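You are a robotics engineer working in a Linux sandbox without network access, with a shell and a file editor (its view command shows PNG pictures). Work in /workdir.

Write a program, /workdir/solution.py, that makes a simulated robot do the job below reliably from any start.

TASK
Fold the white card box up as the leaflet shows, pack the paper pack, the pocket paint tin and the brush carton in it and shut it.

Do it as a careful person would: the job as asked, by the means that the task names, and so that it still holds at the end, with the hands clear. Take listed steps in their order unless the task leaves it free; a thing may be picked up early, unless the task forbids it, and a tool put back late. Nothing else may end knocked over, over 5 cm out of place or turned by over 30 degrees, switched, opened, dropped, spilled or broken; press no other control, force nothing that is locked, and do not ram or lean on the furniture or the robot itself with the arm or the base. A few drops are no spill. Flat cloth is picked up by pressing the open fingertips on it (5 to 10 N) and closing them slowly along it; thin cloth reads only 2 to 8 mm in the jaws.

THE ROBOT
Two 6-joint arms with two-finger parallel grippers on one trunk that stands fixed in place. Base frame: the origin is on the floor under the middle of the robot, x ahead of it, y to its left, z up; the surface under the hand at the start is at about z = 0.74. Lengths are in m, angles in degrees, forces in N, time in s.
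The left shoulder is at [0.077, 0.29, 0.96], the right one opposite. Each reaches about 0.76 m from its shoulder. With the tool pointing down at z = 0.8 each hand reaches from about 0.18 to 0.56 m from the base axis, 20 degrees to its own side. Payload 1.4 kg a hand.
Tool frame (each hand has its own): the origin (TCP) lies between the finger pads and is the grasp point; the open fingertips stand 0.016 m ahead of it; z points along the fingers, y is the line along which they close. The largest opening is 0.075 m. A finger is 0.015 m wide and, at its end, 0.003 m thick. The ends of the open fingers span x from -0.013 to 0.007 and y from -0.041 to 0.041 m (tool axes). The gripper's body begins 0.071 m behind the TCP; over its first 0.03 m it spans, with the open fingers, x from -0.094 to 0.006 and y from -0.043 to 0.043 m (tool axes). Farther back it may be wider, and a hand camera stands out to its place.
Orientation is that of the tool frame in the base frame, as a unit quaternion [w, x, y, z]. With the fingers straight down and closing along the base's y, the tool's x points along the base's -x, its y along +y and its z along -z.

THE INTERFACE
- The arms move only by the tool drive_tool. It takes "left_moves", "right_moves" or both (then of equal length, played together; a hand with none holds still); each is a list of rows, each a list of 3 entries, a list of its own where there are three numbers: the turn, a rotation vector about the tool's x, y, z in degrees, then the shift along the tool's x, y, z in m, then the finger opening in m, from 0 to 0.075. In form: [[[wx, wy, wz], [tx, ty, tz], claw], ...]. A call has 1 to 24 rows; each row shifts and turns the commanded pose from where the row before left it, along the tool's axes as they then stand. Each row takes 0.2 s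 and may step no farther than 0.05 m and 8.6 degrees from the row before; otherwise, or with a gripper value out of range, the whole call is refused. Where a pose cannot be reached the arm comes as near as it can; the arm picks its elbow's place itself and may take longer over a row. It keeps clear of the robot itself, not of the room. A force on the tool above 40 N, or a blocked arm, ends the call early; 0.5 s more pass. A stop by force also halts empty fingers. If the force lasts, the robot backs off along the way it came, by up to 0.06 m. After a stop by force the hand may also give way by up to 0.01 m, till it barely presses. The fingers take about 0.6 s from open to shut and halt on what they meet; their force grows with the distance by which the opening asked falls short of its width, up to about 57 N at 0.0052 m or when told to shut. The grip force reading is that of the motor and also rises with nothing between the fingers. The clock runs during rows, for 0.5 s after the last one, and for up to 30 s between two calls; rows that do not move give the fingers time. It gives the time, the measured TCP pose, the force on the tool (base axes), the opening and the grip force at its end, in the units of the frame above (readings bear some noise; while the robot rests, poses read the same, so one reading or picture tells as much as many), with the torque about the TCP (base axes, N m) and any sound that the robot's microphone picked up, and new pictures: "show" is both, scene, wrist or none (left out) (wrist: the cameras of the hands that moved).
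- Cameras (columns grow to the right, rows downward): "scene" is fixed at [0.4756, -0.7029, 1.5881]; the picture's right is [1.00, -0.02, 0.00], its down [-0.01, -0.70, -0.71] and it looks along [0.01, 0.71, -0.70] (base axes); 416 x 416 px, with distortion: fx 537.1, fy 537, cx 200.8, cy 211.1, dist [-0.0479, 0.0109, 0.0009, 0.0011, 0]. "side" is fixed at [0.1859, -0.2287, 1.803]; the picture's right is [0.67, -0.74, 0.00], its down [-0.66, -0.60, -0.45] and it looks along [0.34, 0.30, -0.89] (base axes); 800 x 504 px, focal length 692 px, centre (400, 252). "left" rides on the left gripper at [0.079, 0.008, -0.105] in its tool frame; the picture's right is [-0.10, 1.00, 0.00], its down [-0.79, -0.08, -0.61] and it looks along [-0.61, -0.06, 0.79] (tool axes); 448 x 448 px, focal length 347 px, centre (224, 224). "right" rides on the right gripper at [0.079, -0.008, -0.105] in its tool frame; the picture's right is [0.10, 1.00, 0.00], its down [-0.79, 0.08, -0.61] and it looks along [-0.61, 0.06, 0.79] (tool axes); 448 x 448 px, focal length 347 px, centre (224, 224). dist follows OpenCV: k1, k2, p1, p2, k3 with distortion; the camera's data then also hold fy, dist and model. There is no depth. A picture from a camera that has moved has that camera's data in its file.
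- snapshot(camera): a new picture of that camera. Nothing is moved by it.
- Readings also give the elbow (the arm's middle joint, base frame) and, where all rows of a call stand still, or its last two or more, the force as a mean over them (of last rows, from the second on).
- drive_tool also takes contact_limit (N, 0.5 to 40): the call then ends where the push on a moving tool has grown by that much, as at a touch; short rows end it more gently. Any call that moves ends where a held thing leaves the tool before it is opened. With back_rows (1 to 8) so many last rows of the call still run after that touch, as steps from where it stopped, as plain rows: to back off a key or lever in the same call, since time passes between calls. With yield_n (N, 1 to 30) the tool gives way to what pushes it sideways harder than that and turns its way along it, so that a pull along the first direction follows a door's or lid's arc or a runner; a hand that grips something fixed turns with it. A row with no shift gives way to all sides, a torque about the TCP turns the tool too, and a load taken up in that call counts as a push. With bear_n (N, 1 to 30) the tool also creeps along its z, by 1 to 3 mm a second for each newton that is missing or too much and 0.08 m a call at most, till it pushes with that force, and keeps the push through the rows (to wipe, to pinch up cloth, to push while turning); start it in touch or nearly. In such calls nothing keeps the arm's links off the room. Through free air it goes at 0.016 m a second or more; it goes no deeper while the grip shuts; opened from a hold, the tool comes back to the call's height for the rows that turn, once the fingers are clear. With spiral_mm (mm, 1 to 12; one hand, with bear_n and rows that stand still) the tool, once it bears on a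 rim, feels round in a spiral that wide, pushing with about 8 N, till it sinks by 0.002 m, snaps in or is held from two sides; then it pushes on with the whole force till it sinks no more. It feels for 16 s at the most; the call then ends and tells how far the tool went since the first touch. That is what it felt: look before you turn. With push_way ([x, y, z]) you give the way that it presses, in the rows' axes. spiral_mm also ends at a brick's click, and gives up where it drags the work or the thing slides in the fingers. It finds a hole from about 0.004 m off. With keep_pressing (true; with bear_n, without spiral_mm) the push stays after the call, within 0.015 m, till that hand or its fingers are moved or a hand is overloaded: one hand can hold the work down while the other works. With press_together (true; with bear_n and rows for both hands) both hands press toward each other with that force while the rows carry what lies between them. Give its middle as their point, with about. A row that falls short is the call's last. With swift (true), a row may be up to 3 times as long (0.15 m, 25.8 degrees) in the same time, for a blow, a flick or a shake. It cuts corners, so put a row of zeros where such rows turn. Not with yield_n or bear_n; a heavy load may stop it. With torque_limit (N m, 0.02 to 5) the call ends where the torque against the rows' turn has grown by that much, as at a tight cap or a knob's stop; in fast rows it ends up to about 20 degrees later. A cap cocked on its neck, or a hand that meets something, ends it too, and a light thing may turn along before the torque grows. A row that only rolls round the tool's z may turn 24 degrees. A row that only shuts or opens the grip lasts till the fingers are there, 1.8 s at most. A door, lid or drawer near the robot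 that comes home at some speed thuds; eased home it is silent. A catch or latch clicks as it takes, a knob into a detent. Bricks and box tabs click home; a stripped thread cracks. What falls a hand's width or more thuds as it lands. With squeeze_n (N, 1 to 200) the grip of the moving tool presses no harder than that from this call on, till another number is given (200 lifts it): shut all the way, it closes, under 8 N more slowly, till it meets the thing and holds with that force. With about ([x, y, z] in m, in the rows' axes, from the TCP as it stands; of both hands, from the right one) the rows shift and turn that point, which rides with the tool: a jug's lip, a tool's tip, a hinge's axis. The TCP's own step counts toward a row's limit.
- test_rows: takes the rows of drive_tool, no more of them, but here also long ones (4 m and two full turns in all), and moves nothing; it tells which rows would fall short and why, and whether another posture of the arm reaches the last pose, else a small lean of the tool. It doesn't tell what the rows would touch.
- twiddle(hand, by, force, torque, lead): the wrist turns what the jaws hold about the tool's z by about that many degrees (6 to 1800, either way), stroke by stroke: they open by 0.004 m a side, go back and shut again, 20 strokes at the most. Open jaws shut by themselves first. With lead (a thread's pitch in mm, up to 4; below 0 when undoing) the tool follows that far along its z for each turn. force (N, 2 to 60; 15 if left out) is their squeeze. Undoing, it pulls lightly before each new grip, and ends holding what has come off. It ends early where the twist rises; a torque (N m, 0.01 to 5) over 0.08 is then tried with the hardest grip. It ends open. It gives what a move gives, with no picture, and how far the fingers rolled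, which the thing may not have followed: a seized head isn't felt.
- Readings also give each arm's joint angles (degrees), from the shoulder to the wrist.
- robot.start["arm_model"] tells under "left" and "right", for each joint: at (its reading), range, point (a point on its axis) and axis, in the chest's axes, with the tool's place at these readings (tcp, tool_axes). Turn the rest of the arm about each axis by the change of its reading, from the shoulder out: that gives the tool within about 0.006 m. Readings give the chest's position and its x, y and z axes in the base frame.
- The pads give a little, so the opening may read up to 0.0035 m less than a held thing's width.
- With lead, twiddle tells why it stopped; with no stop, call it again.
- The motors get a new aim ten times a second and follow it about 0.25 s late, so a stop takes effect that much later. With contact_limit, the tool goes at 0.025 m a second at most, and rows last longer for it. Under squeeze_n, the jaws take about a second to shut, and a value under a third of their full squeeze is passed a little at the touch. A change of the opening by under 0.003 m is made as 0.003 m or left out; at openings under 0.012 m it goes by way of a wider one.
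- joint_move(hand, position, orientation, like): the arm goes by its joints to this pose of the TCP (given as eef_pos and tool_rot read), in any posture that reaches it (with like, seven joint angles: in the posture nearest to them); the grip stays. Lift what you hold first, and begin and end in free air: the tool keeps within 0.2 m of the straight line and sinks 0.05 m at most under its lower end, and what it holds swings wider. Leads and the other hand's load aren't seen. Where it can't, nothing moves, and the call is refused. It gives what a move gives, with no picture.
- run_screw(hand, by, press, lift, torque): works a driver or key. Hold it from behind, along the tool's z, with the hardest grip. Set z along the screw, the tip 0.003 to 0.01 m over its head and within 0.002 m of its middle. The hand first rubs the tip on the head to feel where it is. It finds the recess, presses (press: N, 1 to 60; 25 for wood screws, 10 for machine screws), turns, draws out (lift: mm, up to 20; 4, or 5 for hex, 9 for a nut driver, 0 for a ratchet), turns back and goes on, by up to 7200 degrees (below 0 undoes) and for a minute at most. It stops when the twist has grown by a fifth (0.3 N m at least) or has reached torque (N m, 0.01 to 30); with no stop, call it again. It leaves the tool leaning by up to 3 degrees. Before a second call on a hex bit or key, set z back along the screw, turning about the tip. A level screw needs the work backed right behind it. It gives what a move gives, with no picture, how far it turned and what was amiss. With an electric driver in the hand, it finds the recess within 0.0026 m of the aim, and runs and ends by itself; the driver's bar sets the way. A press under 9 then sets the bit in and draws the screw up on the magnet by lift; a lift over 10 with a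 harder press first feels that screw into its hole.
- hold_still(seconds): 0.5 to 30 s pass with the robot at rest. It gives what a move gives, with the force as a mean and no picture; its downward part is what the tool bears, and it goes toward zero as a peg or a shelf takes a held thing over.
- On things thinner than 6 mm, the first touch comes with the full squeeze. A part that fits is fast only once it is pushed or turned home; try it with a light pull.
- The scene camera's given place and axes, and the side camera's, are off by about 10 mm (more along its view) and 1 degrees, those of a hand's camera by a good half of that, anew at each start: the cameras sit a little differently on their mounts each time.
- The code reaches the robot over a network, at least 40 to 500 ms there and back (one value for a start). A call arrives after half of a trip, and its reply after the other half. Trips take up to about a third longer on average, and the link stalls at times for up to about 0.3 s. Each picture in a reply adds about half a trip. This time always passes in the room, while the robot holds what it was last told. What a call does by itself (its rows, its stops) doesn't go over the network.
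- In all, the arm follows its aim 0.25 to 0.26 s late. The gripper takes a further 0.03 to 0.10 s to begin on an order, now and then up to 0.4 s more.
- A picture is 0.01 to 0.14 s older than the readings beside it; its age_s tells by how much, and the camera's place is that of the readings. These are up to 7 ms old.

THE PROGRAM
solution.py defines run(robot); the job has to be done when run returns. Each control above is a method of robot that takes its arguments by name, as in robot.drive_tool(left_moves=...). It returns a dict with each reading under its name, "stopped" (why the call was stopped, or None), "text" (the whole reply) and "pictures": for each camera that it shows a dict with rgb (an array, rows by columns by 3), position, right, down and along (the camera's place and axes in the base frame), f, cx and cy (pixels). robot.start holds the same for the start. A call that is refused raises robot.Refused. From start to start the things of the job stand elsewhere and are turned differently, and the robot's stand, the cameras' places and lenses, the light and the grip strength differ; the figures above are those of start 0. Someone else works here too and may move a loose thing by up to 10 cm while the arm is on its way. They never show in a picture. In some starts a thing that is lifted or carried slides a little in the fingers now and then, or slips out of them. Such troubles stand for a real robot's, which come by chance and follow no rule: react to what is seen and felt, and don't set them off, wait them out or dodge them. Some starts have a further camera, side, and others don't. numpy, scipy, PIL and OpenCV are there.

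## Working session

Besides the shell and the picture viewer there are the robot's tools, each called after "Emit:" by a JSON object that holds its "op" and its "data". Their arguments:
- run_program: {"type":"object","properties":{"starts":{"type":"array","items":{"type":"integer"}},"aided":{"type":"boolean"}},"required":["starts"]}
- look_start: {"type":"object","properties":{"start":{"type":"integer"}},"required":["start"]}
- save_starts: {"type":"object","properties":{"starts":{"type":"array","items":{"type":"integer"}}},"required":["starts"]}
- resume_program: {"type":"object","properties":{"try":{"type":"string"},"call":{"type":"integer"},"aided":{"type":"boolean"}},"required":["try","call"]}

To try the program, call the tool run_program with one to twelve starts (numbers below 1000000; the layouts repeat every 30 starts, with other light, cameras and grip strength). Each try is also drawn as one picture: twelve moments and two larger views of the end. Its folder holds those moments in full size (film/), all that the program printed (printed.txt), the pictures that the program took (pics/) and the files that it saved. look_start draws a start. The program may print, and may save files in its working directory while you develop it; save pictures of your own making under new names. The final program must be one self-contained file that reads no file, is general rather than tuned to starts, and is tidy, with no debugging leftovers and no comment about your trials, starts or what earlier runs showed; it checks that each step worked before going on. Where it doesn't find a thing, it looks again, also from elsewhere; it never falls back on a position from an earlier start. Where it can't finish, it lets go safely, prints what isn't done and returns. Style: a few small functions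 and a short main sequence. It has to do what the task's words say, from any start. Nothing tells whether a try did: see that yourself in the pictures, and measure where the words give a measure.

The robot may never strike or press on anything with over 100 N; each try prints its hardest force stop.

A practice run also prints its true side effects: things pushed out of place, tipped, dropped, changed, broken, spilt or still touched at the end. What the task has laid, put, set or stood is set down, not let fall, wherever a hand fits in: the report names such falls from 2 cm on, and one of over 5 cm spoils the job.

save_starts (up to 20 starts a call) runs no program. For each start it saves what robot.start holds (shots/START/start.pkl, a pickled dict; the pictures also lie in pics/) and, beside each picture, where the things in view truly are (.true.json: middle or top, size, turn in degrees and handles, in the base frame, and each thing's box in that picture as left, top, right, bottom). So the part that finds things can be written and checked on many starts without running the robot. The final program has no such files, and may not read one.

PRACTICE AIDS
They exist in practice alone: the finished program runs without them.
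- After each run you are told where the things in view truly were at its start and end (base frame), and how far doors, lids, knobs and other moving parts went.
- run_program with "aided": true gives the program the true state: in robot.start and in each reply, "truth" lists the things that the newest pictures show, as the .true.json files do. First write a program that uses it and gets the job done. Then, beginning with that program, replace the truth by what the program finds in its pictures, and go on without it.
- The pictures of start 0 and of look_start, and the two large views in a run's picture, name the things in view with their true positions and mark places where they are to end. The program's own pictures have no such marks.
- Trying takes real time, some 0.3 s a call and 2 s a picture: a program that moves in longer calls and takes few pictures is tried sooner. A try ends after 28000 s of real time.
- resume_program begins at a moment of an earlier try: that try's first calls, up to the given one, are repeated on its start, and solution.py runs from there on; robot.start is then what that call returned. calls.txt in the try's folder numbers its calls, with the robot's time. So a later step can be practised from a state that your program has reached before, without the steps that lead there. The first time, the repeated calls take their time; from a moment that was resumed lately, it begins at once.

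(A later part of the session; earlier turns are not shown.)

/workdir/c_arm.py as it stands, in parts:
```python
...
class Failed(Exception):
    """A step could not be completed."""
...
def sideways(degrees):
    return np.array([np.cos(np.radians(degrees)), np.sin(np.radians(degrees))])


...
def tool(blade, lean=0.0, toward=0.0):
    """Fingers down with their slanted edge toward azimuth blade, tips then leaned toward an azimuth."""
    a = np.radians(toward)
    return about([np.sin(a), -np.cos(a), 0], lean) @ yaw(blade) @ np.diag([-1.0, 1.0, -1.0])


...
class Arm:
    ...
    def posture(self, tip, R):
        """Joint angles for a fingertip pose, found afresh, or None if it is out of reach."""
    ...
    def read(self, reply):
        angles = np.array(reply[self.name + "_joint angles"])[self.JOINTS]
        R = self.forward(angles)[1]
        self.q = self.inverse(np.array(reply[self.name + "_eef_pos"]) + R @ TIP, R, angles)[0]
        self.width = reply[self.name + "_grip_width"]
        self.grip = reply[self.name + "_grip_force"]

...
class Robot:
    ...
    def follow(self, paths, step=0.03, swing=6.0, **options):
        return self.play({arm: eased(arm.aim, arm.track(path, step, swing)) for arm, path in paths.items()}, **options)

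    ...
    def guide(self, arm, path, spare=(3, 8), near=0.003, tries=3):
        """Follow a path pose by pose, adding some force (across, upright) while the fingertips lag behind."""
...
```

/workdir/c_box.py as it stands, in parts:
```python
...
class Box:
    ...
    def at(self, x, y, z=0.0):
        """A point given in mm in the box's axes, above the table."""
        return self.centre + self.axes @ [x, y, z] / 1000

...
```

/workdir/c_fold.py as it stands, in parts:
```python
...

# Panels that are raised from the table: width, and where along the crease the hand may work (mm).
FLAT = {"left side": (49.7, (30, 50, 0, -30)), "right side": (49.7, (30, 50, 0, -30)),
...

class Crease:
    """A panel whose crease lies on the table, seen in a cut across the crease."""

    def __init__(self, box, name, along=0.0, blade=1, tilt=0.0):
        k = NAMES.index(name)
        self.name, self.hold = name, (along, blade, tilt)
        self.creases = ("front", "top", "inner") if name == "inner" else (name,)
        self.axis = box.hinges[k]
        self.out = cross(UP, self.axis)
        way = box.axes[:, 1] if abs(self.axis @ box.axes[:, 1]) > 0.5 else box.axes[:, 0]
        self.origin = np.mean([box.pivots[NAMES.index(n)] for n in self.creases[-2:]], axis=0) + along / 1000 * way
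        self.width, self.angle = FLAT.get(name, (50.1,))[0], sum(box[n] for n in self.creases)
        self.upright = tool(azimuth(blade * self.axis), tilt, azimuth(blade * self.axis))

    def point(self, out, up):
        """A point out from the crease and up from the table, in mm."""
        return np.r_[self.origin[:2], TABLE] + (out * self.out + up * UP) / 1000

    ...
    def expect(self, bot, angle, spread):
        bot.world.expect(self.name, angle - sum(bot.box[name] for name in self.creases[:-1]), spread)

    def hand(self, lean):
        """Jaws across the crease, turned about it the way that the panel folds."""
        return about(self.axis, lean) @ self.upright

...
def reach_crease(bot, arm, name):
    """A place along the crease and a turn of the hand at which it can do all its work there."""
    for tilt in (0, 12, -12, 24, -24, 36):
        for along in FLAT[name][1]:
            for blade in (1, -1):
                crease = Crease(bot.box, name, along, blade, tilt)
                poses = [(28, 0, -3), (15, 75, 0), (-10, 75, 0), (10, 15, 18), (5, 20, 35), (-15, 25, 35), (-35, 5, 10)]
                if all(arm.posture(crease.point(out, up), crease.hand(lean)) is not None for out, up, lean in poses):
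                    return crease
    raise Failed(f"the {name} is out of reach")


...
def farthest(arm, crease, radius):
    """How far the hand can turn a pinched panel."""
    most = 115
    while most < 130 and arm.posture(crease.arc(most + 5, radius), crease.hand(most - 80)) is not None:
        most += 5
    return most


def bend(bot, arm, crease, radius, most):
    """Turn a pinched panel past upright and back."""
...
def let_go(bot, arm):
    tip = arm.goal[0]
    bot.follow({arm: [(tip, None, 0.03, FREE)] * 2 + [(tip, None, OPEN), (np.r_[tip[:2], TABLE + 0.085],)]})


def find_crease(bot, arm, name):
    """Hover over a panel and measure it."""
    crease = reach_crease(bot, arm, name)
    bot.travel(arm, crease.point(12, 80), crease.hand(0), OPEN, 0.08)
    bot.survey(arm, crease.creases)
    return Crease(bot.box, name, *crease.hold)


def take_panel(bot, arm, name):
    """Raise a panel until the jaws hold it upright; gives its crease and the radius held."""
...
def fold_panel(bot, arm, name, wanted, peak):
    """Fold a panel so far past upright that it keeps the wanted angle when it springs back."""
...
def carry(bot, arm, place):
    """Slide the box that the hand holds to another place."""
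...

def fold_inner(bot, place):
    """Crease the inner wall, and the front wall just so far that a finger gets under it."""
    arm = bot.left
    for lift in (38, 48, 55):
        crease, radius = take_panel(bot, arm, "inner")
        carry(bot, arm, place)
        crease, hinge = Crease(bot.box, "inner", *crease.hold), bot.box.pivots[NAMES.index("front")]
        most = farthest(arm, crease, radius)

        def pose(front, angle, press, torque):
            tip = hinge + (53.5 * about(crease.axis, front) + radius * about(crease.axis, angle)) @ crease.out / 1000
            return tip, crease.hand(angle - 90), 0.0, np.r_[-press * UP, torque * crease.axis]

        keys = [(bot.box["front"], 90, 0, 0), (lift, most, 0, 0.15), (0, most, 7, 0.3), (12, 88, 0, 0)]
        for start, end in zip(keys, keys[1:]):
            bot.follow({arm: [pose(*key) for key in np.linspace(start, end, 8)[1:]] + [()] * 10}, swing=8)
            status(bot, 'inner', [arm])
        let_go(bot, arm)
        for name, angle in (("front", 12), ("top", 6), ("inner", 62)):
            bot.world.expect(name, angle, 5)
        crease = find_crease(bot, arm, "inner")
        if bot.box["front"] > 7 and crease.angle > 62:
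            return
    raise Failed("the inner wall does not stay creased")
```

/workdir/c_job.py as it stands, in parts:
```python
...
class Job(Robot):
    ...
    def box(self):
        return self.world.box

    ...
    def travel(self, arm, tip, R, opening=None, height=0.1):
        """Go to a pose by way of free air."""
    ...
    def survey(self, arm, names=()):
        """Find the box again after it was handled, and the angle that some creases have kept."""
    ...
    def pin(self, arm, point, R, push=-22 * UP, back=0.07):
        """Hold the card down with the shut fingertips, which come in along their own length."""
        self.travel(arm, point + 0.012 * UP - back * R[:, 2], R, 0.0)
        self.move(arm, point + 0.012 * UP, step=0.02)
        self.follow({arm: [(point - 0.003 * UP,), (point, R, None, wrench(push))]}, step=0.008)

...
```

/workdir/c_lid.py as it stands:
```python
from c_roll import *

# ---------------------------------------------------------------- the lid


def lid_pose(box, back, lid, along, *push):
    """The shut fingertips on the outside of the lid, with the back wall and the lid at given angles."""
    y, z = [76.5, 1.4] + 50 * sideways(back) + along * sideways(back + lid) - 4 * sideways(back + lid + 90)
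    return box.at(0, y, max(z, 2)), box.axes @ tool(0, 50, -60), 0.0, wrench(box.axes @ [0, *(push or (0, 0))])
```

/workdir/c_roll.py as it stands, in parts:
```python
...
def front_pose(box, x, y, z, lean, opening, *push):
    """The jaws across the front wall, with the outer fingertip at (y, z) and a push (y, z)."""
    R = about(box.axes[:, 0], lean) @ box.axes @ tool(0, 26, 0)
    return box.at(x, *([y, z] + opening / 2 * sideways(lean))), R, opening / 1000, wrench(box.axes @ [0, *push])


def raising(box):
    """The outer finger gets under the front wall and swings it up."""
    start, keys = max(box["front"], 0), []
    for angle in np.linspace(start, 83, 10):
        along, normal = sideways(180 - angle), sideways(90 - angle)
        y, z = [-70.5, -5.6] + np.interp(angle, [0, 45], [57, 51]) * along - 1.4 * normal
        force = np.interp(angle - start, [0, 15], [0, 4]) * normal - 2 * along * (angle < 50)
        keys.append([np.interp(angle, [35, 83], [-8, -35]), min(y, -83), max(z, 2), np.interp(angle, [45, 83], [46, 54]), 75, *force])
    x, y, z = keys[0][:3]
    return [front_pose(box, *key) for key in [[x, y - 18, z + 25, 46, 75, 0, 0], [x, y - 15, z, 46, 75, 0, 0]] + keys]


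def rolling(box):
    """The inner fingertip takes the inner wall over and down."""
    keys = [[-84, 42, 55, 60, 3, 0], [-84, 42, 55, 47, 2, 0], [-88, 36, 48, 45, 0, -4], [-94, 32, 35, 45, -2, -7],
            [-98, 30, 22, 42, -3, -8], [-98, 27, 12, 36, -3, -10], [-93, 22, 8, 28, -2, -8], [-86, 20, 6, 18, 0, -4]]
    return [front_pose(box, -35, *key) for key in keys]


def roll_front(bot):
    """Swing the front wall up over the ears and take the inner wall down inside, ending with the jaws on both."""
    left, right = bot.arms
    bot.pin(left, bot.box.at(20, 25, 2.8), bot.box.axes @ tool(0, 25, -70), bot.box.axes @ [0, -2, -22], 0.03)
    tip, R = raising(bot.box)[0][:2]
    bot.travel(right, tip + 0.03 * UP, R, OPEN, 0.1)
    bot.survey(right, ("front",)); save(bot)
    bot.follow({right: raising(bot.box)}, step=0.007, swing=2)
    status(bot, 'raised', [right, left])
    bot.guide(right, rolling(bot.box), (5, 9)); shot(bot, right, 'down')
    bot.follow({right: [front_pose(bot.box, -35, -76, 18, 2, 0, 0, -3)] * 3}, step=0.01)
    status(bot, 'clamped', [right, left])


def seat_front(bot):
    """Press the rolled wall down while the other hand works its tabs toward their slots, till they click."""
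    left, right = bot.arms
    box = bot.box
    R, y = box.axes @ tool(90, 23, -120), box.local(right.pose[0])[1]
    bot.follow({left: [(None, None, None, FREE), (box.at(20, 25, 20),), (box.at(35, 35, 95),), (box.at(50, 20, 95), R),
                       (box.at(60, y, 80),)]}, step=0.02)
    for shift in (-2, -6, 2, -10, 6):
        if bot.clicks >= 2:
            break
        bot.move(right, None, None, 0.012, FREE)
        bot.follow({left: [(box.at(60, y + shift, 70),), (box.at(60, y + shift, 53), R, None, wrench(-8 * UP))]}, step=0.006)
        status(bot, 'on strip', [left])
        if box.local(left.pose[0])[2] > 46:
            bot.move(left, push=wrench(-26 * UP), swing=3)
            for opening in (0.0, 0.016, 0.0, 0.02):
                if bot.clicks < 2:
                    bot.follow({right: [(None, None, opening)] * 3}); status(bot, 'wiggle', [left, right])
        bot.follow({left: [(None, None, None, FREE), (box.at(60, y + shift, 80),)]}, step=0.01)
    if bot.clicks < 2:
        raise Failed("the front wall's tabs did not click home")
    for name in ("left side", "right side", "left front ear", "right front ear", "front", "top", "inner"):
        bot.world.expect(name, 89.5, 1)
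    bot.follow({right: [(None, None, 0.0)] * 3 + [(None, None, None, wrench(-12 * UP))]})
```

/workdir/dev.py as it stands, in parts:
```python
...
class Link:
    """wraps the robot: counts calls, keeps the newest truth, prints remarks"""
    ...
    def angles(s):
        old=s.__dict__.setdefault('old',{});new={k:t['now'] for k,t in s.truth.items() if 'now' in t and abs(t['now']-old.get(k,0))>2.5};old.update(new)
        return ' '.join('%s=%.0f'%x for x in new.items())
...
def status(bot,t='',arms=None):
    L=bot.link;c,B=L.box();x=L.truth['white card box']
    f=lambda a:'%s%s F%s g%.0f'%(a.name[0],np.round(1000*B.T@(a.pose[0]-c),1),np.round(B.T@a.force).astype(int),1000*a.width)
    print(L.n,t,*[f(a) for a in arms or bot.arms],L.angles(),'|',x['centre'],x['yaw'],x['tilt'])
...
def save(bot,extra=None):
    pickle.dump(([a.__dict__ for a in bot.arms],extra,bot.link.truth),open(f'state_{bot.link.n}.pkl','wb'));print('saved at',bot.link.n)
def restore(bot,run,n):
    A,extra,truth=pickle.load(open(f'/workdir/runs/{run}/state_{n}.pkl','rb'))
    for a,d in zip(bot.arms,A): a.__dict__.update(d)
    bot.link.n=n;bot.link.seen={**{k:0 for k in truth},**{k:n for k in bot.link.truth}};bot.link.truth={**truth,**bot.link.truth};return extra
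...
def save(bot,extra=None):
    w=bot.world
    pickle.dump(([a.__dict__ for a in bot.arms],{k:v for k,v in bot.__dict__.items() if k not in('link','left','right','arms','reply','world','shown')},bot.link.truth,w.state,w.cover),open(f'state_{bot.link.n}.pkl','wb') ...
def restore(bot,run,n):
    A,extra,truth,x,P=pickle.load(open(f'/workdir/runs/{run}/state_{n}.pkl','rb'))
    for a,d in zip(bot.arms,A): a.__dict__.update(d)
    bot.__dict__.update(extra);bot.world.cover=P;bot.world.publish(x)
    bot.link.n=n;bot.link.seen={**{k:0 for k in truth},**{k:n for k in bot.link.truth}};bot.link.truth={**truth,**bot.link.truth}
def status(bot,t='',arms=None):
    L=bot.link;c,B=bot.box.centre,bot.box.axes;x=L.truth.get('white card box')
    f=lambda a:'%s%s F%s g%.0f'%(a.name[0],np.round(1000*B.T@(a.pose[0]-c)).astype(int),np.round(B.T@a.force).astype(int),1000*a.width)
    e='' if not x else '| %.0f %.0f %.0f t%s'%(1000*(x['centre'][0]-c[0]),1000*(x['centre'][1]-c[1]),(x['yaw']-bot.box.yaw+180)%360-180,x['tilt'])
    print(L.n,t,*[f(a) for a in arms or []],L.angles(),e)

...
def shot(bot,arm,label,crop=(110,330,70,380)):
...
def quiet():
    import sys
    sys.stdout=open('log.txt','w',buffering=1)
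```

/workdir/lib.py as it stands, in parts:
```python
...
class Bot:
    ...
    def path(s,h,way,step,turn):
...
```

Emit:
{"op": "resume_program", "data": {"try": "066_start18", "call": 200, "aided": true}}

```text
start 18: the program ran to its end; ended at 438 s after 35 calls; force stops 0; side effects: none; picture: runs/067_start18/film.png
truly, at the start (base frame, m): white card box middle [0.425, 0.082, 0.741], turned 0.0 degrees; paper pack middle [0.293, -0.107, 0.748], turned 147.0 degrees; white card box inside top [0.425, 0.083, 0.743], turned 0.0 degrees; pocket paint tin middle [0.311, -0.221, 0.749], turned -162.0 degrees; brush carton middle [0.585, -0.137, 0.748], turned -134.0 degrees; white card box left side middle [0.313, 0.081, 0.741], turned to 0.0 degrees (shut 90.0, open 0.0); white card box left back ear middle [0.313, 0.182, 0.741], turned to 0.0 degrees (shut 90.0, open 0.0); white card box left front ear middle [0.313, -0.021, 0.741], turned to -0.0 degrees (shut 90.0, open 0.0); white card box back wall middle [0.424, 0.183, 0.741], turned to -0.0 degrees (shut 90.0, open 0.0); white card box front wall middle [0.425, -0.02, 0.741], turned to -0.0 degrees (shut 90.0, open 0.0); white card box wall top middle [0.425, -0.049, 0.741], turned to -0.0 degrees (shut 90.0, open 0.0); white card box left lid wing middle [0.323, 0.283, 0.741], turned to 0.0 degrees (shut 90.0, open 0.0); white card box inner wall middle [0.425, -0.077, 0.741], turned to -0.0 degrees (shut 90.0, open 0.0); white card box lid middle [0.424, 0.28, 0.741], turned to 0.0 degrees (shut 90.0, open 0.0); white card box right side middle [0.536, 0.082, 0.741], turned to 0.0 degrees (shut 90.0, open 0.0); white card box right back ear middle [0.536, 0.183, 0.741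], turned to 0.0 degrees (shut 90.0, open 0.0)
truly, at the end (base frame, m): white card box middle [0.409, 0.23, 0.742], turned -12.0 degrees; paper pack middle [0.293, -0.107, 0.748], turned 147.0 degrees; white card box inside top [0.409, 0.231, 0.743], turned -12.0 degrees; pocket paint tin middle [0.311, -0.221, 0.749], turned -162.0 degrees; brush carton middle [0.585, -0.137, 0.748], turned -134.0 degrees; white card box inner wall middle [0.376, 0.075, 0.746], turned to 8.6 degrees (shut 90.0, open 0.0); white card box wall top middle [0.382, 0.102, 0.742], turned to 2.3 degrees (shut 90.0, open 0.0); white card box front wall middle [0.388, 0.13, 0.742], turned to 0.0 degrees (shut 90.0, open 0.0); white card box right front ear middle [0.453, 0.138, 0.77], turned to 74.6 degrees (shut 90.0, open 0.0); white card box left front ear middle [0.332, 0.165, 0.771], turned to 78.5 degrees (shut 90.0, open 0.0); white card box right side middle [0.497, 0.211, 0.766], turned to 82.5 degrees (shut 90.0, open 0.0); white card box left side middle [0.32, 0.249, 0.766], turned to 80.7 degrees (shut 90.0, open 0.0); white card box left back ear middle [0.363, 0.32, 0.771], turned to 78.5 degrees (shut 90.0, open 0.0); white card box right back ear middle [0.487, 0.296, 0.77], turned to 74.1 degrees (shut 90.0, open 0.0); white card box back wall middle [0.43, 0.329, 0.742], turned to -0.0 degrees (shut 90.0, open 0.0); white card box lid middle [0.45, 0.424, 0.741], turned to 0.0 degrees (shut 90.0, open 0.0)
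truly, parts that move: white card box left side turns from 90 (shut) to 0 (open) degrees: 0 at the start, 0 to 138.2 on the way, 80.7 at the end; white card box left back ear turns from 90 (shut) to 0 (open) degrees: 0 at the start, -7.5 to 138.8 on the way, 78.5 at the end; white card box left front ear turns from 90 (shut) to 0 (open) degrees: -0 at the start, -7.5 to 138.7 on the way, 78.5 at the end; white card box back wall turns from 90 (shut) to 0 (open) degrees: -0 at the start, -0.4 to 1.2 on the way, -0 at the end; white card box front wall turns from 90 (shut) to 0 (open) degrees: -0 at the start, -0.3 to 0.4 on the way, 0 at the end; white card box wall top turns from 90 (shut) to 0 (open) degrees: -0 at the start, -0.1 to 15.2 on the way, 2.3 at the end; white card box left lid wing turns from 90 (shut) to 0 (open) degrees: 0 at the start, 0 to 0.8 on the way, 0.8 at the end; white card box inner wall turns from 90 (shut) to 0 (open) degrees: -0 at the start, -0 to 28 on the way, 8.6 at the end
```

```bash
cd /workdir; cat runs/067_start18/log.txt | cut -c1-130
```

```text
204 see front -1/-0 top -0/0 inner 3/0 at 366 199 -3 
(0, -1, 0)
206 touch in -18,5.9 out 57,2.6 ln-3 gf0 l(-1,-150,4)F(-0,-0,-8)g75  | 17 -1 -1 t0
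207 press in -18,2.4 out 57,-0.6 ln-2 gf0 l(-2,-149,1)F(-0,-2,-25)g74  | 17 -1 -1 t0
208 shut in -17,3.3 out 50,0.5 ln-2 gf13 l(0,-146,2)F(1,-1,-18)g68  | 17 -3 -1 t0
209 turn in -19,2.5 out 47,11.8 ln8 gf10 l(-1,-144,7)F(1,-1,-15)g67 top=8 inner=7 | 17 -3 -1 t0
210 turn in -21,1.3 out 41,23.2 ln20 gf9 l(-4,-140,12)F(1,4,-14)g65 top=15 inner=16 RF=94 | 17 -3 -1 t0
  STOP 211 stopped in row 2 (left hand): the held thing left the tool; the commanded pose is now the measured one
212 turn in -28,0.5 out 12,21.1 ln27 gf0 l(-5,-122,11)F(1,5,-14)g46 top=1 inner=4 R=88 RF=107 | 26 8 -4 t0
213 half in -31,2.4 out 34,38.1 ln29 gf0 l(-3,-132,20)F(1,3,-4)g74 R=92 RF=117 | 29 10 -5 t0
214 free in -26,6.7 out 38,44.7 ln31 gf0 l(-1,-136,26)F(1,-1,3)g74  | 29 10 -5 t0
215 up in -25,11.0 out 39,49.5 ln31 gf0 l(-1,-137,30)F(0,2,5)g75 RF=107 | 29 11 -5 t0
220 see front -0/0 top -1/1 inner 8/4 at 379 212 -7 
(0, -1, 0)
222 touch in -22,6.1 out 52,1.8 ln-3 gf0 l(-4,-145,4)F(0,-1,-7)g75 R=82 RF=75 | 17 -1 -1 t0
223 press in -21,1.9 out 53,-1.1 ln-2 gf0 l(-5,-146,0)F(-0,-1,-25)g74  | 17 -1 -1 t0
224 shut in -22,2.4 out 49,-0.4 ln-2 gf13 l(-3,-144,1)F(1,-1,-20)g72  | 16 -2 -1 t0
225 turn in -25,0.9 out 46,9.6 ln7 gf8 l(-6,-141,5)F(1,-1,-15)g71 top=8 inner=12 RF=77 | 16 -2 -1 t0
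226 turn in -24,0.6 out 40,22.1 ln19 gf10 l(-7,-138,11)F(1,4,-14)g68 top=15 inner=21 RF=98 | 16 -2 -1 t0
227 turn in -31,0.6 out 21,26.6 ln27 gf6 l(-8,-125,14)F(2,6,-14)g58 inner=28 R=89 RF=102 | 26 11 -4 t0
228 half in -31,2.7 out 34,37.9 ln28 gf0 l(-5,-131,20)F(2,3,-5)g74 top=2 inner=9 RF=107 | 30 14 -5 t0
229 free in -28,5.3 out 37,41.9 ln29 gf0 l(-5,-134,24)F(1,0,4)g74  | 30 14 -5 t0
230 up in -28,11.1 out 37,48.0 ln30 gf0 l(-2,-135,30)F(0,2,6)g75 R=86 RF=94 | 30 16 -5 t0
235 see front -0/0 top -1/2 inner 11/9 at 392 231 -11 
```

```bash
cd /workdir; cp solution.py v/prise2.py; python3 - <<'EOF'
s=open('c_fold.py').read()
i,j=s.index('# Panels that are raised'),s.index('class Crease')
s=s[:i]+'''# Panels that are raised from the table: width, places along the crease (mm) and tilts at which the hand clears the rest.
TILTS = (0, 12, -12, 24, -24, 36)
FLAT = {"left side": (49.7, (30, 50, 0, -30), TILTS), "right side": (49.7, (30, 50, 0, -30), TILTS),
        "left wing": (40.7, (15,), TILTS), "right wing": (40.7, (15,), TILTS),
        "flap": (41.4, (-25,), (0, 12, 24)), "inner": (50.1, (-18,), (13, 24))}


'''+s[j:]
s=s.replace('''    for tilt in (0, 12, -12, 24, -24, 36):
        for along in FLAT[name][1]:
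            for blade in (1, -1):
                crease = Crease(bot.box, name, along, blade, tilt)
                poses = [(28, 0, -3), (15, 75, 0), (-10, 75, 0), (10, 15, 18), (5, 20, 35), (-15, 25, 35), (-35, 5, 10)]
                if all(arm.posture(crease.point(out, up), crease.hand(lean)) is not None for out, up, lean in poses):
                    return crease
''','''    poses = [(28, 0, -3), (15, 80, 0), (-10, 80, 0), (10, 15, 18), (5, 20, 35), (-15, 25, 35), (-35, 5, 10)]
    for tilt, along, blade in itertools.product(FLAT[name][2], FLAT[name][1], (1, -1)):
        crease = Crease(bot.box, name, along, blade, tilt)
        if all(arm.posture(crease.point(out, up), crease.hand(lean)) is not None for out, up, lean in poses):
            return crease
''').replace("FLAT.get(name, (50.1,))[0]","FLAT[name][0]")
open('c_fold.py','w').write(s)
EOF
cat > solution.py <<'EOF'
import sys; sys.path.insert(0,'/workdir')
from c_lid import *
from dev import *
def run(robot):
    quiet()
    bot=Job(Link(robot));L,R=bot.arms;w=bot.world
    restore(bot,'066_start18',200);bot.link.angles()
    fold_inner(bot,np.array([385,180,0]))
    save(bot)
    roll_front(bot);seat_front(bot);save(bot)
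    fold_panel(bot,L,'left wing',87,155)
    fold_panel(bot,L,'right wing',87,155)
    save(bot)
    fold_panel(bot,L,'flap',96,165)
    save(bot)
EOF
```

```text
(no output)
```

Emit:
{"op": "resume_program", "data": {"try": "066_start18", "call": 200, "aided": true}}

```text
start 18: the program crashed; ended at 536 s after 84 calls; force stops 1, the hardest at 40 N; side effects: kit box is still touched; picture: runs/068_start18/film.png
truly, at the start (base frame, m): white card box middle [0.425, 0.082, 0.741], turned 0.0 degrees; paper pack middle [0.293, -0.107, 0.748], turned 147.0 degrees; white card box inside top [0.425, 0.083, 0.743], turned 0.0 degrees; pocket paint tin middle [0.311, -0.221, 0.749], turned -162.0 degrees; brush carton middle [0.585, -0.137, 0.748], turned -134.0 degrees; white card box left side middle [0.313, 0.081, 0.741], turned to 0.0 degrees (shut 90.0, open 0.0); white card box left back ear middle [0.313, 0.182, 0.741], turned to 0.0 degrees (shut 90.0, open 0.0); white card box left front ear middle [0.313, -0.021, 0.741], turned to -0.0 degrees (shut 90.0, open 0.0); white card box back wall middle [0.424, 0.183, 0.741], turned to -0.0 degrees (shut 90.0, open 0.0); white card box front wall middle [0.425, -0.02, 0.741], turned to -0.0 degrees (shut 90.0, open 0.0); white card box wall top middle [0.425, -0.049, 0.741], turned to -0.0 degrees (shut 90.0, open 0.0); white card box left lid wing middle [0.323, 0.283, 0.741], turned to 0.0 degrees (shut 90.0, open 0.0); white card box inner wall middle [0.425, -0.077, 0.741], turned to -0.0 degrees (shut 90.0, open 0.0); white card box lid middle [0.424, 0.28, 0.741], turned to 0.0 degrees (shut 90.0, open 0.0); white card box right side middle [0.536, 0.082, 0.741], turned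 to 0.0 degrees (shut 90.0, open 0.0); white card box right back ear middle [0.536, 0.183, 0.741], turned to 0.0 degrees (shut 90.0, open 0.0)
truly, at the end (base frame, m): white card box middle [0.418, 0.181, 0.742], turned 3.0 degrees; paper pack middle [0.293, -0.107, 0.748], turned 147.0 degrees; white card box inside top [0.418, 0.183, 0.743], turned 3.0 degrees; pocket paint tin middle [0.311, -0.221, 0.749], turned -162.0 degrees; brush carton middle [0.585, -0.137, 0.748], turned -134.0 degrees; white card box left front ear middle [0.353, 0.098, 0.776], turned to 79.1 degrees (shut 90.0, open 0.0); white card box front wall middle [0.424, 0.079, 0.742], turned to 0.3 degrees (shut 90.0, open 0.0); white card box right front ear middle [0.487, 0.1, 0.771], turned to 66.7 degrees (shut 90.0, open 0.0); white card box wall top middle [0.426, 0.051, 0.742], turned to 2.0 degrees (shut 90.0, open 0.0); white card box inner wall middle [0.427, 0.034, 0.763], turned to 54.8 degrees (shut 90.0, open 0.0); white card box right side middle [0.509, 0.186, 0.766], turned to 80.3 degrees (shut 90.0, open 0.0); white card box left side middle [0.322, 0.175, 0.765], turned to 66.0 degrees (shut 90.0, open 0.0); white card box right back ear middle [0.477, 0.266, 0.771], turned to 74.1 degrees (shut 90.0, open 0.0); white card box left back ear middle [0.342, 0.255, 0.776], turned to 78.5 degrees (shut 90.0, open 0.0); white card box back wall middle [0.412, 0.283, 0.742], turned to -0.1 degrees (shut 90.0, open 0.0); leaflet middle [0.755, 0.184, 0.873], turned -103.0 degrees
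truly, parts that move: white card box left side turns from 90 (shut) to 0 (open) degrees: 0 at the start, 0 to 92.1 on the way, 66 at the end; white card box left back ear turns from 90 (shut) to 0 (open) degrees: 0 at the start, 0 to 79.1 on the way, 78.5 at the end; white card box left front ear turns from 90 (shut) to 0 (open) degrees: -0 at the start, -0 to 101.1 on the way, 79.1 at the end; white card box back wall turns from 90 (shut) to 0 (open) degrees: -0 at the start, -0.7 to 4 on the way, -0.1 at the end; white card box front wall turns from 90 (shut) to 0 (open) degrees: -0 at the start, -0.3 to 9 on the way, 0.3 at the end; white card box wall top turns from 90 (shut) to 0 (open) degrees: -0 at the start, -0 to 17.3 on the way, 2 at the end; white card box left lid wing turns from 90 (shut) to 0 (open) degrees: 0 at the start, 0 to 0 on the way, 0 at the end; white card box inner wall turns from 90 (shut) to 0 (open) degrees: -0 at the start, -0 to 120.6 on the way, 54.8 at the end
Traceback (most recent call last):
  File "solution.py", line 10, in run
    roll_front(bot);seat_front(bot);save(bot)
                    ~~~~~~~~~~^^^^^
  File "/workdir/c_roll.py", line 66, in seat_front
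    raise Failed("the front wall's tabs did not click home")
c_arm.Failed: the front wall's tabs did not click home
```

```bash
cd /workdir; cat runs/068_start18/log.txt | cut -c1-130
```

```text
204 see front -0/-0 top -0/0 inner -0/0 at 366 200 -3 
  prise 67/68 gf13 lean 30 g61/48 gf9 [-0.1, 17.3, 26.8] guess 18
213 see front -0/-0 top -1/2 inner 11/7 at 365 200 -2 
  prise 68/68 gf10 lean 29 g61/46 gf7 [-0.1, 14.8, 41.3] guess 27
222 see front 0/-0 top -0/3 inner 20/17 at 365 198 -2 
  prise 68/67 gf10 lean 27 g56/44 gf8 [-0.1, 9.6, 55.7] guess 31
231 see front 0/-0 top -1/4 inner 29/24 at 361 204 -0 
234 pinched 20 gf55 l(-15,-133,33)F(0,-1,-3)g2 front=5 top=14 inner=71 | 20 -4 -1 t0
236 inner l(1,-98,57)F(0,-0,2)g2 back=4 front=9 inner=101 | 37 15 -1 t6
237 inner l(-2,-105,21)F(1,-4,-8)g2 back=-0 front=-0 top=8 inner=121 | 37 13 -2 t0
238 inner l(1,-130,42)F(-0,0,-1)g2 front=3 inner=77 | 36 1 -1 t3
242 see front 9/1 top 7/4 inner 55/66 at 405 183 -0 [0.8 1.  0.6 1. ]
saved at 242
251 see front 10/1 at 405 184 -0 [0.6 1.  0.5 1. ]
saved at 251
253 raised r(-36,-44,96)F(-1,0,2)g75 l(16,25,2)F(-1,-2,-21)g0 front=-0 top=4 inner=70 | 16 -3 -1 t0
256 miss -5 -9 r(-34,-62,75)F(-0,-1,0)g60 L=84 LF=71 | 16 -3 -1 t0
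259 miss 1 -1 r(-32,-71,63)F(-0,0,-1)g47 L=91 LF=60 | 16 -3 -1 t0
262 miss -0 -3 r(-32,-73,55)F(1,1,-8)g43  | 16 -3 -1 t0
  STOP 264 stopped in row 1 (right hand): the force on the tool passed its limit at 40 N (the readings are from after the stop); t
267 clamped r(-29,-73,32)F(1,1,-7)g2 l(13,25,1)F(0,-2,-21)g0 L=65 LF=92 inner=55 | 14 -5 3 t0
271 on strip l(45,-62,19)F(-0,-1,-2)g0 LF=79 | 13 -3 3 t0
274 on strip l(44,-68,18)F(0,-0,-2)g0 RF=71 | 13 -3 3 t0
277 on strip l(47,-55,18)F(1,0,-0)g0 RF=67 | 13 -3 3 t0
280 on strip l(46,-69,20)F(-0,-1,-3)g0  | 13 -3 3 t0
283 on strip l(45,-49,17)F(0,0,-1)g0  | 13 -3 3 t0
```

```bash
cd /workdir; python3 - <<'EOF'
s=open('c_fold.py').read()
s=s.replace('("front", "top", "inner") if name','("top", "inner") if name').replace("self.creases[-2:]","self.creases")
i=s.index('def fold_inner')
s=s[:i]+'''def fold_inner(bot, place):
    """Crease the inner wall, and set the box in place by it."""
    arm = bot.left
    for _ in range(3):
        crease, radius = take_panel(bot, arm, "inner")
        carry(bot, arm, place)
        crease = Crease(bot.box, "inner", *crease.hold)
        bend(bot, arm, crease, radius, farthest(arm, crease, radius))
        let_go(bot, arm)
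        if find_crease(bot, arm, "inner").angle > 58:
            return
    raise Failed("the inner wall does not stay creased")
'''
open('c_fold.py','w').write(s)
s=open('c_roll.py').read()
i,j=s.index('def roll_front'),s.index('def seat_front')
s=s[:i]+'''def lift_front(bot):
    """Draw the front wall up by the inner wall, so that it stays clear of the table."""
    arm = bot.right

    def pose(front, opening, above=0, lift=0):
        y, z = [-76.5, 1.4] + 55 * sideways(180 - front) + [0, 27 + above]
        return front_pose(bot.box, -8, y - opening / 2, z, 0, opening, 0, lift)

    bot.travel(arm, *pose(0, 50, 55)[:3], 0.085)
    bot.survey(arm); shot(bot, arm, 'above')
    tip, R, opening, _ = pose(bot.box["front"], 44)
    ahead = 0.008 * bot.box.axes[:, 1]
    bot.follow({arm: [(tip + ahead + 0.05 * UP, R, opening), (tip + ahead,)]}, step=0.015)
    bot.follow({arm: [(tip, R, 0.0)] * 4}); status(bot, 'pinched', [arm])
    if arm.width < 0.001:
        raise Failed("the inner wall was missed")
    bot.follow({arm: [pose(15, 0, 0, 3), pose(30, 0, 0, 5), pose(45, 0, 0, 6)] + [()] * 5}, step=0.008)
    status(bot, 'lifted', [arm])
    bot.follow({arm: [pose(30, 0), pose(17, 0)] + [pose(17, 40)] * 3}, step=0.008)
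    bot.world.expect("front", 17, 4); status(bot, 'lowered', [arm])


def roll_front(bot):
    """Swing the front wall up over the ears and take the inner wall down inside, ending with the jaws on both."""
    left, right = bot.arms
    bot.pin(left, bot.box.at(20, 25, 2.8), bot.box.axes @ tool(0, 25, -70), bot.box.axes @ [0, -2, -22], 0.03)
    save(bot)
    lift_front(bot); save(bot)
    path = raising(bot.box)
    bot.follow({right: path[:2]}, step=0.01, swing=4); status(bot, 'behind', [right]); shot(bot, right, 'behind')
    bot.follow({right: path[2:]}, step=0.007, swing=2)
    status(bot, 'raised', [right, left]); shot(bot, right, 'raised'); save(bot)
    bot.guide(right, rolling(bot.box), (5, 9)); shot(bot, right, 'down')
    bot.follow({right: [front_pose(bot.box, -35, -76, 18, 2, 0, 0, -3)] * 3}, step=0.01)
    status(bot, 'clamped', [right, left])
    if right.width < 0.006:
        raise Failed("the inner wall did not roll in")


'''+s[j:]
s=s.replace("[[x, y - 18, z + 25, 46, 75, 0, 0], [x, y - 15, z, 46, 75, 0, 0]]","[[x, y - 30, z + 10, 25, 75, 0, 0], [x, y - 18, z - 2, 46, 75, 0, 0]]")
open('c_roll.py','w').write(s)
EOF
```

```text
(no output)
```

Emit:
{"op": "resume_program", "data": {"try": "066_start18", "call": 200, "aided": true}}

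```text
start 18: the program crashed; ended at 481 s after 54 calls; force stops 0; side effects: kit box is still touched; picture: runs/069_start18/film.png
truly, at the start (base frame, m): white card box middle [0.425, 0.082, 0.741], turned 0.0 degrees; paper pack middle [0.293, -0.107, 0.748], turned 147.0 degrees; white card box inside top [0.425, 0.083, 0.743], turned 0.0 degrees; pocket paint tin middle [0.311, -0.221, 0.749], turned -162.0 degrees; brush carton middle [0.585, -0.137, 0.748], turned -134.0 degrees; white card box left side middle [0.313, 0.081, 0.741], turned to 0.0 degrees (shut 90.0, open 0.0); white card box left back ear middle [0.313, 0.182, 0.741], turned to 0.0 degrees (shut 90.0, open 0.0); white card box left front ear middle [0.313, -0.021, 0.741], turned to -0.0 degrees (shut 90.0, open 0.0); white card box back wall middle [0.424, 0.183, 0.741], turned to -0.0 degrees (shut 90.0, open 0.0); white card box front wall middle [0.425, -0.02, 0.741], turned to -0.0 degrees (shut 90.0, open 0.0); white card box wall top middle [0.425, -0.049, 0.741], turned to -0.0 degrees (shut 90.0, open 0.0); white card box left lid wing middle [0.323, 0.283, 0.741], turned to 0.0 degrees (shut 90.0, open 0.0); white card box inner wall middle [0.425, -0.077, 0.741], turned to -0.0 degrees (shut 90.0, open 0.0); white card box lid middle [0.424, 0.28, 0.741], turned to 0.0 degrees (shut 90.0, open 0.0); white card box right side middle [0.536, 0.082, 0.741], turned to 0.0 degrees (shut 90.0, open 0.0); white card box right back ear middle [0.536, 0.183, 0.741], turned to 0.0 degrees (shut 90.0, open 0.0)
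truly, at the end (base frame, m): white card box middle [0.404, 0.182, 0.741], turned -1.0 degrees; paper pack middle [0.293, -0.107, 0.748], turned 147.0 degrees; white card box inside top [0.404, 0.184, 0.743], turned -1.0 degrees; pocket paint tin middle [0.311, -0.221, 0.749], turned -162.0 degrees; brush carton middle [0.585, -0.137, 0.748], turned -134.0 degrees; white card box inner wall middle [0.403, 0.034, 0.762], turned to 51.3 degrees (shut 90.0, open 0.0); white card box wall top middle [0.403, 0.052, 0.742], turned to 2.9 degrees (shut 90.0, open 0.0); white card box front wall middle [0.403, 0.08, 0.741], turned to -0.0 degrees (shut 90.0, open 0.0); white card box right back ear middle [0.469, 0.262, 0.77], turned to 74.2 degrees (shut 90.0, open 0.0); white card box back wall middle [0.406, 0.284, 0.741], turned to 0.0 degrees (shut 90.0, open 0.0); white card box right side middle [0.494, 0.181, 0.766], turned to 82.2 degrees (shut 90.0, open 0.0); white card box left front ear middle [0.341, 0.104, 0.771], turned to 78.7 degrees (shut 90.0, open 0.0); white card box right front ear middle [0.465, 0.1, 0.77], turned to 73.9 degrees (shut 90.0, open 0.0); white card box left back ear middle [0.342, 0.261, 0.771], turned to 78.6 degrees (shut 90.0, open 0.0); white card box left side middle [0.314, 0.183, 0.766], turned to 80.6 degrees (shut 90.0, open 0.0); white card box lid middle [0.407, 0.38, 0.742], turned to -0.0 degrees (shut 90.0, open 0.0)
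truly, parts that move: white card box left side turns from 90 (shut) to 0 (open) degrees: 0 at the start, 0 to 87.1 on the way, 80.6 at the end; white card box left back ear turns from 90 (shut) to 0 (open) degrees: 0 at the start, 0 to 79.1 on the way, 78.6 at the end; white card box left front ear turns from 90 (shut) to 0 (open) degrees: -0 at the start, -0 to 103.1 on the way, 78.7 at the end; white card box back wall turns from 90 (shut) to 0 (open) degrees: -0 at the start, -0.1 to -0 on the way, 0 at the end; white card box front wall turns from 90 (shut) to 0 (open) degrees: -0 at the start, -0.3 to 4.5 on the way, -0 at the end; white card box wall top turns from 90 (shut) to 0 (open) degrees: -0 at the start, -0 to 18.3 on the way, 2.9 at the end; white card box left lid wing turns from 90 (shut) to 0 (open) degrees: 0 at the start, 0 to 0 on the way, 0 at the end; white card box inner wall turns from 90 (shut) to 0 (open) degrees: -0 at the start, -0 to 115.4 on the way, 51.3 at the end
Traceback (most recent call last):
  File "solution.py", line 10, in run
    roll_front(bot);seat_front(bot);save(bot)
    ~~~~~~~~~~^^^^^
  File "/workdir/c_roll.py", line 59, in roll_front
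    lift_front(bot); save(bot)
    ~~~~~~~~~~^^^^^
  File "/workdir/c_roll.py", line 47, in lift_front
    raise Failed("the inner wall was missed")
c_arm.Failed: the inner wall was missed
```

```bash
cd /workdir; sed -n '8,$p' runs/069_start18/log.txt | cut -c1-130
```

```text
234 pinched 21 gf54 l(-16,-133,33)F(-0,0,-1)g2 front=4 top=16 inner=69 | 19 -4 -1 t0
237 bent 130 l(-17,-111,23)F(-0,1,3)g2 front=0 inner=115 | 20 5 -1 t0
242 see top 0/6 inner 72/65 at 388 183 -0 
saved at 242
saved at 247
251 see at 388 183 -0 
254 pinched r(-6,-135,29)F(1,1,-1)g0 top=3 inner=51 | 16 -1 -1 t0
```

```bash
cd /workdir; python3 - <<'EOF'
s=open('c_roll.py').read()
i,j=s.index("    bot.travel(arm, *pose(0, 50, 55)"),s.index("    if arm.width < 0.001:")
s=s[:i]+'''    bot.travel(arm, *front_pose(bot.box, -8, -178, 85, 0, 75, 0, 0)[:3], 0.085)
    bot.survey(arm); shot(bot, arm, 'above')
    bot.follow({arm: [front_pose(bot.box, -8, -178, z, 0, 75, 0, 0) for z in (85, 28)]}, step=0.015)
    bot.follow({arm: [pose(0, 30)] * 2 + [pose(0, 0)] * 3}); status(bot, 'pinched', [arm])
'''+s[j:]
s=s.replace('''    bot.pin(left, bot.box.at(20, 25, 2.8), bot.box.axes @ tool(0, 25, -70), bot.box.axes @ [0, -2, -22], 0.03)
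    save(bot)
''','''    if not left.push.any(): bot.pin(left, bot.box.at(20, 25, 2.8), bot.box.axes @ tool(0, 25, -70), bot.box.axes @ [0, -2, -22], 0.03)
''')
open('c_roll.py','w').write(s)
EOF
cat > solution.py <<'EOF'
import sys; sys.path.insert(0,'/workdir')
from c_lid import *
from dev import *
def run(robot):
    quiet()
    bot=Job(Link(robot));L,R=bot.arms;w=bot.world
    restore(bot,'069_start18',247);bot.link.angles()
    roll_front(bot);seat_front(bot);save(bot)
    fold_panel(bot,L,'left wing',87,155)
    fold_panel(bot,L,'right wing',87,155)
    save(bot)
    fold_panel(bot,L,'flap',96,165)
    save(bot)
EOF
```

```text
(no output)
```

Emit:
{"op": "resume_program", "data": {"try": "069_start18", "call": 247, "aided": true}}

```text
start 18: the program ran to its end; ended at 900 s after 236 calls; force stops 0; side effects: kit box front is still touched; kit box inner is still touched; picture: runs/070_start18/film.png
truly, at the start (base frame, m): white card box middle [0.425, 0.082, 0.741], turned 0.0 degrees; paper pack middle [0.293, -0.107, 0.748], turned 147.0 degrees; white card box inside top [0.425, 0.083, 0.743], turned 0.0 degrees; pocket paint tin middle [0.311, -0.221, 0.749], turned -162.0 degrees; brush carton middle [0.585, -0.137, 0.748], turned -134.0 degrees; white card box left side middle [0.313, 0.081, 0.741], turned to 0.0 degrees (shut 90.0, open 0.0); white card box left back ear middle [0.313, 0.182, 0.741], turned to 0.0 degrees (shut 90.0, open 0.0); white card box left front ear middle [0.313, -0.021, 0.741], turned to -0.0 degrees (shut 90.0, open 0.0); white card box back wall middle [0.424, 0.183, 0.741], turned to -0.0 degrees (shut 90.0, open 0.0); white card box front wall middle [0.425, -0.02, 0.741], turned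 to -0.0 degrees (shut 90.0, open 0.0); white card box wall top middle [0.425, -0.049, 0.741], turned to -0.0 degrees (shut 90.0, open 0.0); white card box left lid wing middle [0.323, 0.283, 0.741], turned to 0.0 degrees (shut 90.0, open 0.0); white card box inner wall middle [0.425, -0.077, 0.741], turned to -0.0 degrees (shut 90.0, open 0.0); white card box lid middle [0.424, 0.28, 0.741], turned to 0.0 degrees (shut 90.0, open 0.0); white card box right side middle [0.536, 0.082, 0.741], turned to 0.0 degrees (shut 90.0, open 0.0); white card box right back ear middle [0.536, 0.183, 0.741], turned to 0.0 degrees (shut 90.0, open 0.0)
truly, at the end (base frame, m): white card box middle [0.404, 0.171, 0.742], turned -2.0 degrees; paper pack middle [0.293, -0.107, 0.748], turned 147.0 degrees; white card box inside top [0.404, 0.173, 0.743], turned -2.0 degrees; pocket paint tin middle [0.311, -0.221, 0.749], turned -162.0 degrees; brush carton middle [0.585, -0.137, 0.748], turned -134.0 degrees; white card box left front ear middle [0.344, 0.1, 0.767], turned to 89.6 degrees (shut 90.0, open 0.0); white card box front wall middle [0.401, 0.095, 0.767], turned to 90.0 degrees (shut 90.0, open 0.0); white card box inner wall middle [0.401, 0.101, 0.768], turned to 98.7 degrees (shut 90.0, open 0.0); white card box wall top middle [0.401, 0.098, 0.792], turned to 81.9 degrees (shut 90.0, open 0.0); white card box lid flap middle [0.414, 0.436, 0.762], turned to 103.7 degrees (shut 90.0, open 0.0); white card box left side middle [0.317, 0.175, 0.767], turned to 88.9 degrees (shut 90.0, open 0.0); white card box left lid wing middle [0.328, 0.376, 0.761], turned to 86.2 degrees (shut 90.0, open 0.0); white card box lid middle [0.411, 0.369, 0.741], turned to 0.1 degrees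 (shut 90.0, open 0.0); white card box right side middle [0.491, 0.168, 0.767], turned to 88.9 degrees (shut 90.0, open 0.0); white card box right lid wing middle [0.493, 0.37, 0.761], turned to 90.7 degrees (shut 90.0, open 0.0); white card box left back ear middle [0.347, 0.252, 0.767], turned to 78.3 degrees (shut 90.0, open 0.0)
truly, parts that move: white card box left side turns from 90 (shut) to 0 (open) degrees: 0 at the start, 0 to 88.9 on the way, 88.9 at the end; white card box left back ear turns from 90 (shut) to 0 (open) degrees: 0 at the start, 0 to 79.1 on the way, 78.3 at the end; white card box left front ear turns from 90 (shut) to 0 (open) degrees: -0 at the start, -0 to 103.1 on the way, 89.6 at the end; white card box back wall turns from 90 (shut) to 0 (open) degrees: -0 at the start, -0.6 to 1.6 on the way, -0.1 at the end; white card box front wall turns from 90 (shut) to 0 (open) degrees: -0 at the start, -0.3 to 91.7 on the way, 90 at the end; white card box wall top turns from 90 (shut) to 0 (open) degrees: -0 at the start, -0 to 82.4 on the way, 81.9 at the end; white card box left lid wing turns from 90 (shut) to 0 (open) degrees: 0 at the start, 0 to 149.3 on the way, 86.2 at the end; white card box inner wall turns from 90 (shut) to 0 (open) degrees: -0 at the start, -0 to 125.5 on the way, 98.7 at the end
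/workdir/c_fold.py:45: RuntimeWarning: invalid value encountered in arcsin
  lean = np.degrees(np.arctan2(span[2], span @ self.out) - np.arcsin(depth / np.linalg.norm(span)))
/workdir/c_fold.py:46: RuntimeWarning: invalid value encountered in sqrt
  opening = np.sqrt(span @ span - depth ** 2)
```

```bash
cd /workdir; cat runs/070_start18/log.txt | cut -c1-130
```

```text
250 see at 389 183 -0 
253 pinched r(-8,-132,29)F(0,0,-0)g2 inner=81 | 17 -2 -1 t0
254 lifted r(-7,-117,67)F(-0,-0,6)g2 front=42 inner=44 | 16 -2 -1 t0
255 lowered r(-8,-131,41)F(1,1,-5)g40 front=19 inner=65 | 16 -2 -1 t0
saved at 255
256 behind r(-7,-121,32)F(1,2,0)g75  | 16 -2 -1 t0
258 raised r(-24,-66,71)F(-1,7,0)g75 l(13,25,2)F(-0,-2,-21)g0 L=78 LF=84 front=69 R=75 RF=83 | 16 -2 -1 t0
saved at 259
262 miss 2 -1 r(-30,-68,68)F(-3,2,2)g60 front=76 | 16 -1 -1 t0
263 miss -1 -1 r(-36,-70,62)F(-2,1,2)g47 LF=87 front=80 RF=86 | 16 -1 -1 t0
266 miss -2 1 r(-39,-71,52)F(1,3,-7)g44 top=8 inner=83 | 16 -1 -1 t0
269 miss -4 -2 r(-38,-72,47)F(5,4,-17)g45 LF=90 front=83 inner=86 RF=95 | 16 -1 -1 t0
272 miss -10 -6 r(-38,-68,44)F(5,-3,-17)g42 L=80 LF=98 front=90 inner=90 R=81 RF=105 | 15 -2 -1 t0
275 miss -13 -11 r(-38,-67,42)F(7,-4,-23)g36 inner=96 R=85 | 16 -2 -1 t0
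278 miss 2 18 r(-31,-81,6)F(-2,-10,2)g26 L=89 LF=90 top=47 inner=125 R=89 RF=90 | 15 -3 -1 t0
281 miss 5 2 r(-36,-82,19)F(-1,-3,4)g18  | 13 -10 0 t0
283 clamped r(-40,-84,17)F(1,1,-5)g8 l(8,20,2)F(-0,0,-18)g0 top=56 | 10 -12 0 t0
287 on strip l(56,-83,54)F(1,-3,-11)g0 inner=120 | 11 -13 -1 t0
  ! 288 heard: click, click
saved at 290
293 see LW 0/1 at 384 173 -0 
  prise 65/68 gf9 lean 26 g59/45 gf9 [46.4] guess 20
302 see LW 19/19 at 384 173 -0 
  prise 65/68 gf7 lean 24 g55/40 gf10 [64.0] guess 35
311 see LW 29/29 at 384 173 -0 
314 pinched 16 gf55 l(-80,209,27)F(-1,-0,-1)g2 top=82 LW=88 inner=98 | 17 -2 -1 t0
316 bent 130 l(-63,211,20)F(-2,1,-2)g2 LW=129 | 17 -2 -1 t0
321 see LW 74/73 at 383 172 -0 
325 crushed 25 gf0 l(-49,215,7)F(0,-0,-25)g23 LW=149 | 18 -1 -1 t0
331 see LW 91/86 at 384 172 -0 
335 see RW 0/0 at 383 172 -1 [0.9 0.6 0.9 0.6]
  prise 70/68 gf14 lean 21 g49/50 gf0 [10.5] guess 3
344 see RW 4/10 at 383 171 -1 [0.7 0.6 0.8 0.6]
  prise 69/68 gf14 lean 22 g60/47 gf8 [56.4] guess 19
353 see RW 22/24 at 383 171 -1 [0.8 0.6 0.9 0.6]
  prise 69/67 gf7 lean 18 g55/42 gf0 [74.8] guess 25
362 see RW 36/37 at 382 171 -0 
365 pinched 20 gf28 l(84,214,27)F(0,1,-3)g2 LW=86 RW=90 | 19 -0 -1 t0
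367 bent 130 l(68,213,21)F(9,2,-10)g2 RW=131 | 19 -0 -1 t0
372 see RW 74/75 at 386 171 -2 [0.7 0.6 0.8 0.6]
376 crushed 22 gf0 l(39,207,-2)F(-1,-0,-21)g22 RW=156 | 18 -0 -1 t0
382 see RW 94/91 at 386 171 -2 [0.8 0.6 0.7 0.6]
saved at 382
385 see flap 1/1 at 386 173 -2 [0.8 0.6 0.8 0.6]
  prise 67/68 gf7 lean 24 g60/47 gf7 [42.6] guess 17
394 see flap 19/17 at 386 173 -2 [0.8 0.6 0.9 0.6]
  prise 66/67 gf7 lean 23 g56/40 gf8 [60.3] guess 34
403 see flap 28/27 at 386 173 -2 [0.6 0.6 0.8 0.6]
406 pinched 15 gf13 l(-23,268,29)F(1,0,-1)g3 flap=88 RW=91 | 18 -2 -0 t0
408 bent 130 l(-24,252,23)F(0,1,-0)g3 flap=129 | 18 -2 -0 t0
413 see flap 74/74 at 386 173 -2 [0.6 0.5 0.8 0.6]
417 crushed 18 gf0 l(-28,236,6)F(-0,-0,-25)g20 flap=165 | 18 -2 -0 t0
423 see flap 84/95 at 386 174 -2 [0.8 0.5 0.8 0.5]
427 crushed 14 gf0 l(-27,237,5)F(-0,-1,-22)g22  | 18 -3 -0 t0
433 see flap 85/98 at 386 174 -2 [0.8 0.5 0.8 0.5]
437 crushed 12 gf0 l(-28,236,4)F(-1,0,-27)g21 flap=169 | 18 -3 -0 t0
443 see flap 84/101 at 386 174 -2 [0.8 0.5 0.8 0. ]
447 crushed 9 gf0 l(-28,237,3)F(-1,0,-29)g19 flap=172 | 18 -3 -0 t0
453 see flap 81/103 at 386 174 -2 [0.8 0.5 0.7 0. ]
457 crushed 6 gf0 l(-28,237,3)F(-1,-0,-28)g20  | 18 -3 -0 t0
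463 see flap 84/104 at 386 174 -2 [0.8 0.5 0.8 0. ]
467 crushed 1 gf7 l(-28,237,4)F(-0,-0,-28)g19  | 18 -3 -0 t0
473 see flap 84/104 at 386 174 -2 [0.8 0.5 0.8 0. ]
477 crushed -1 gf1 l(-29,237,4)F(-1,-0,-28)g20  | 18 -3 -0 t0
483 see flap 84/104 at 386 174 -2 [0.8 0.5 0.8 0.5]
saved at 483
```

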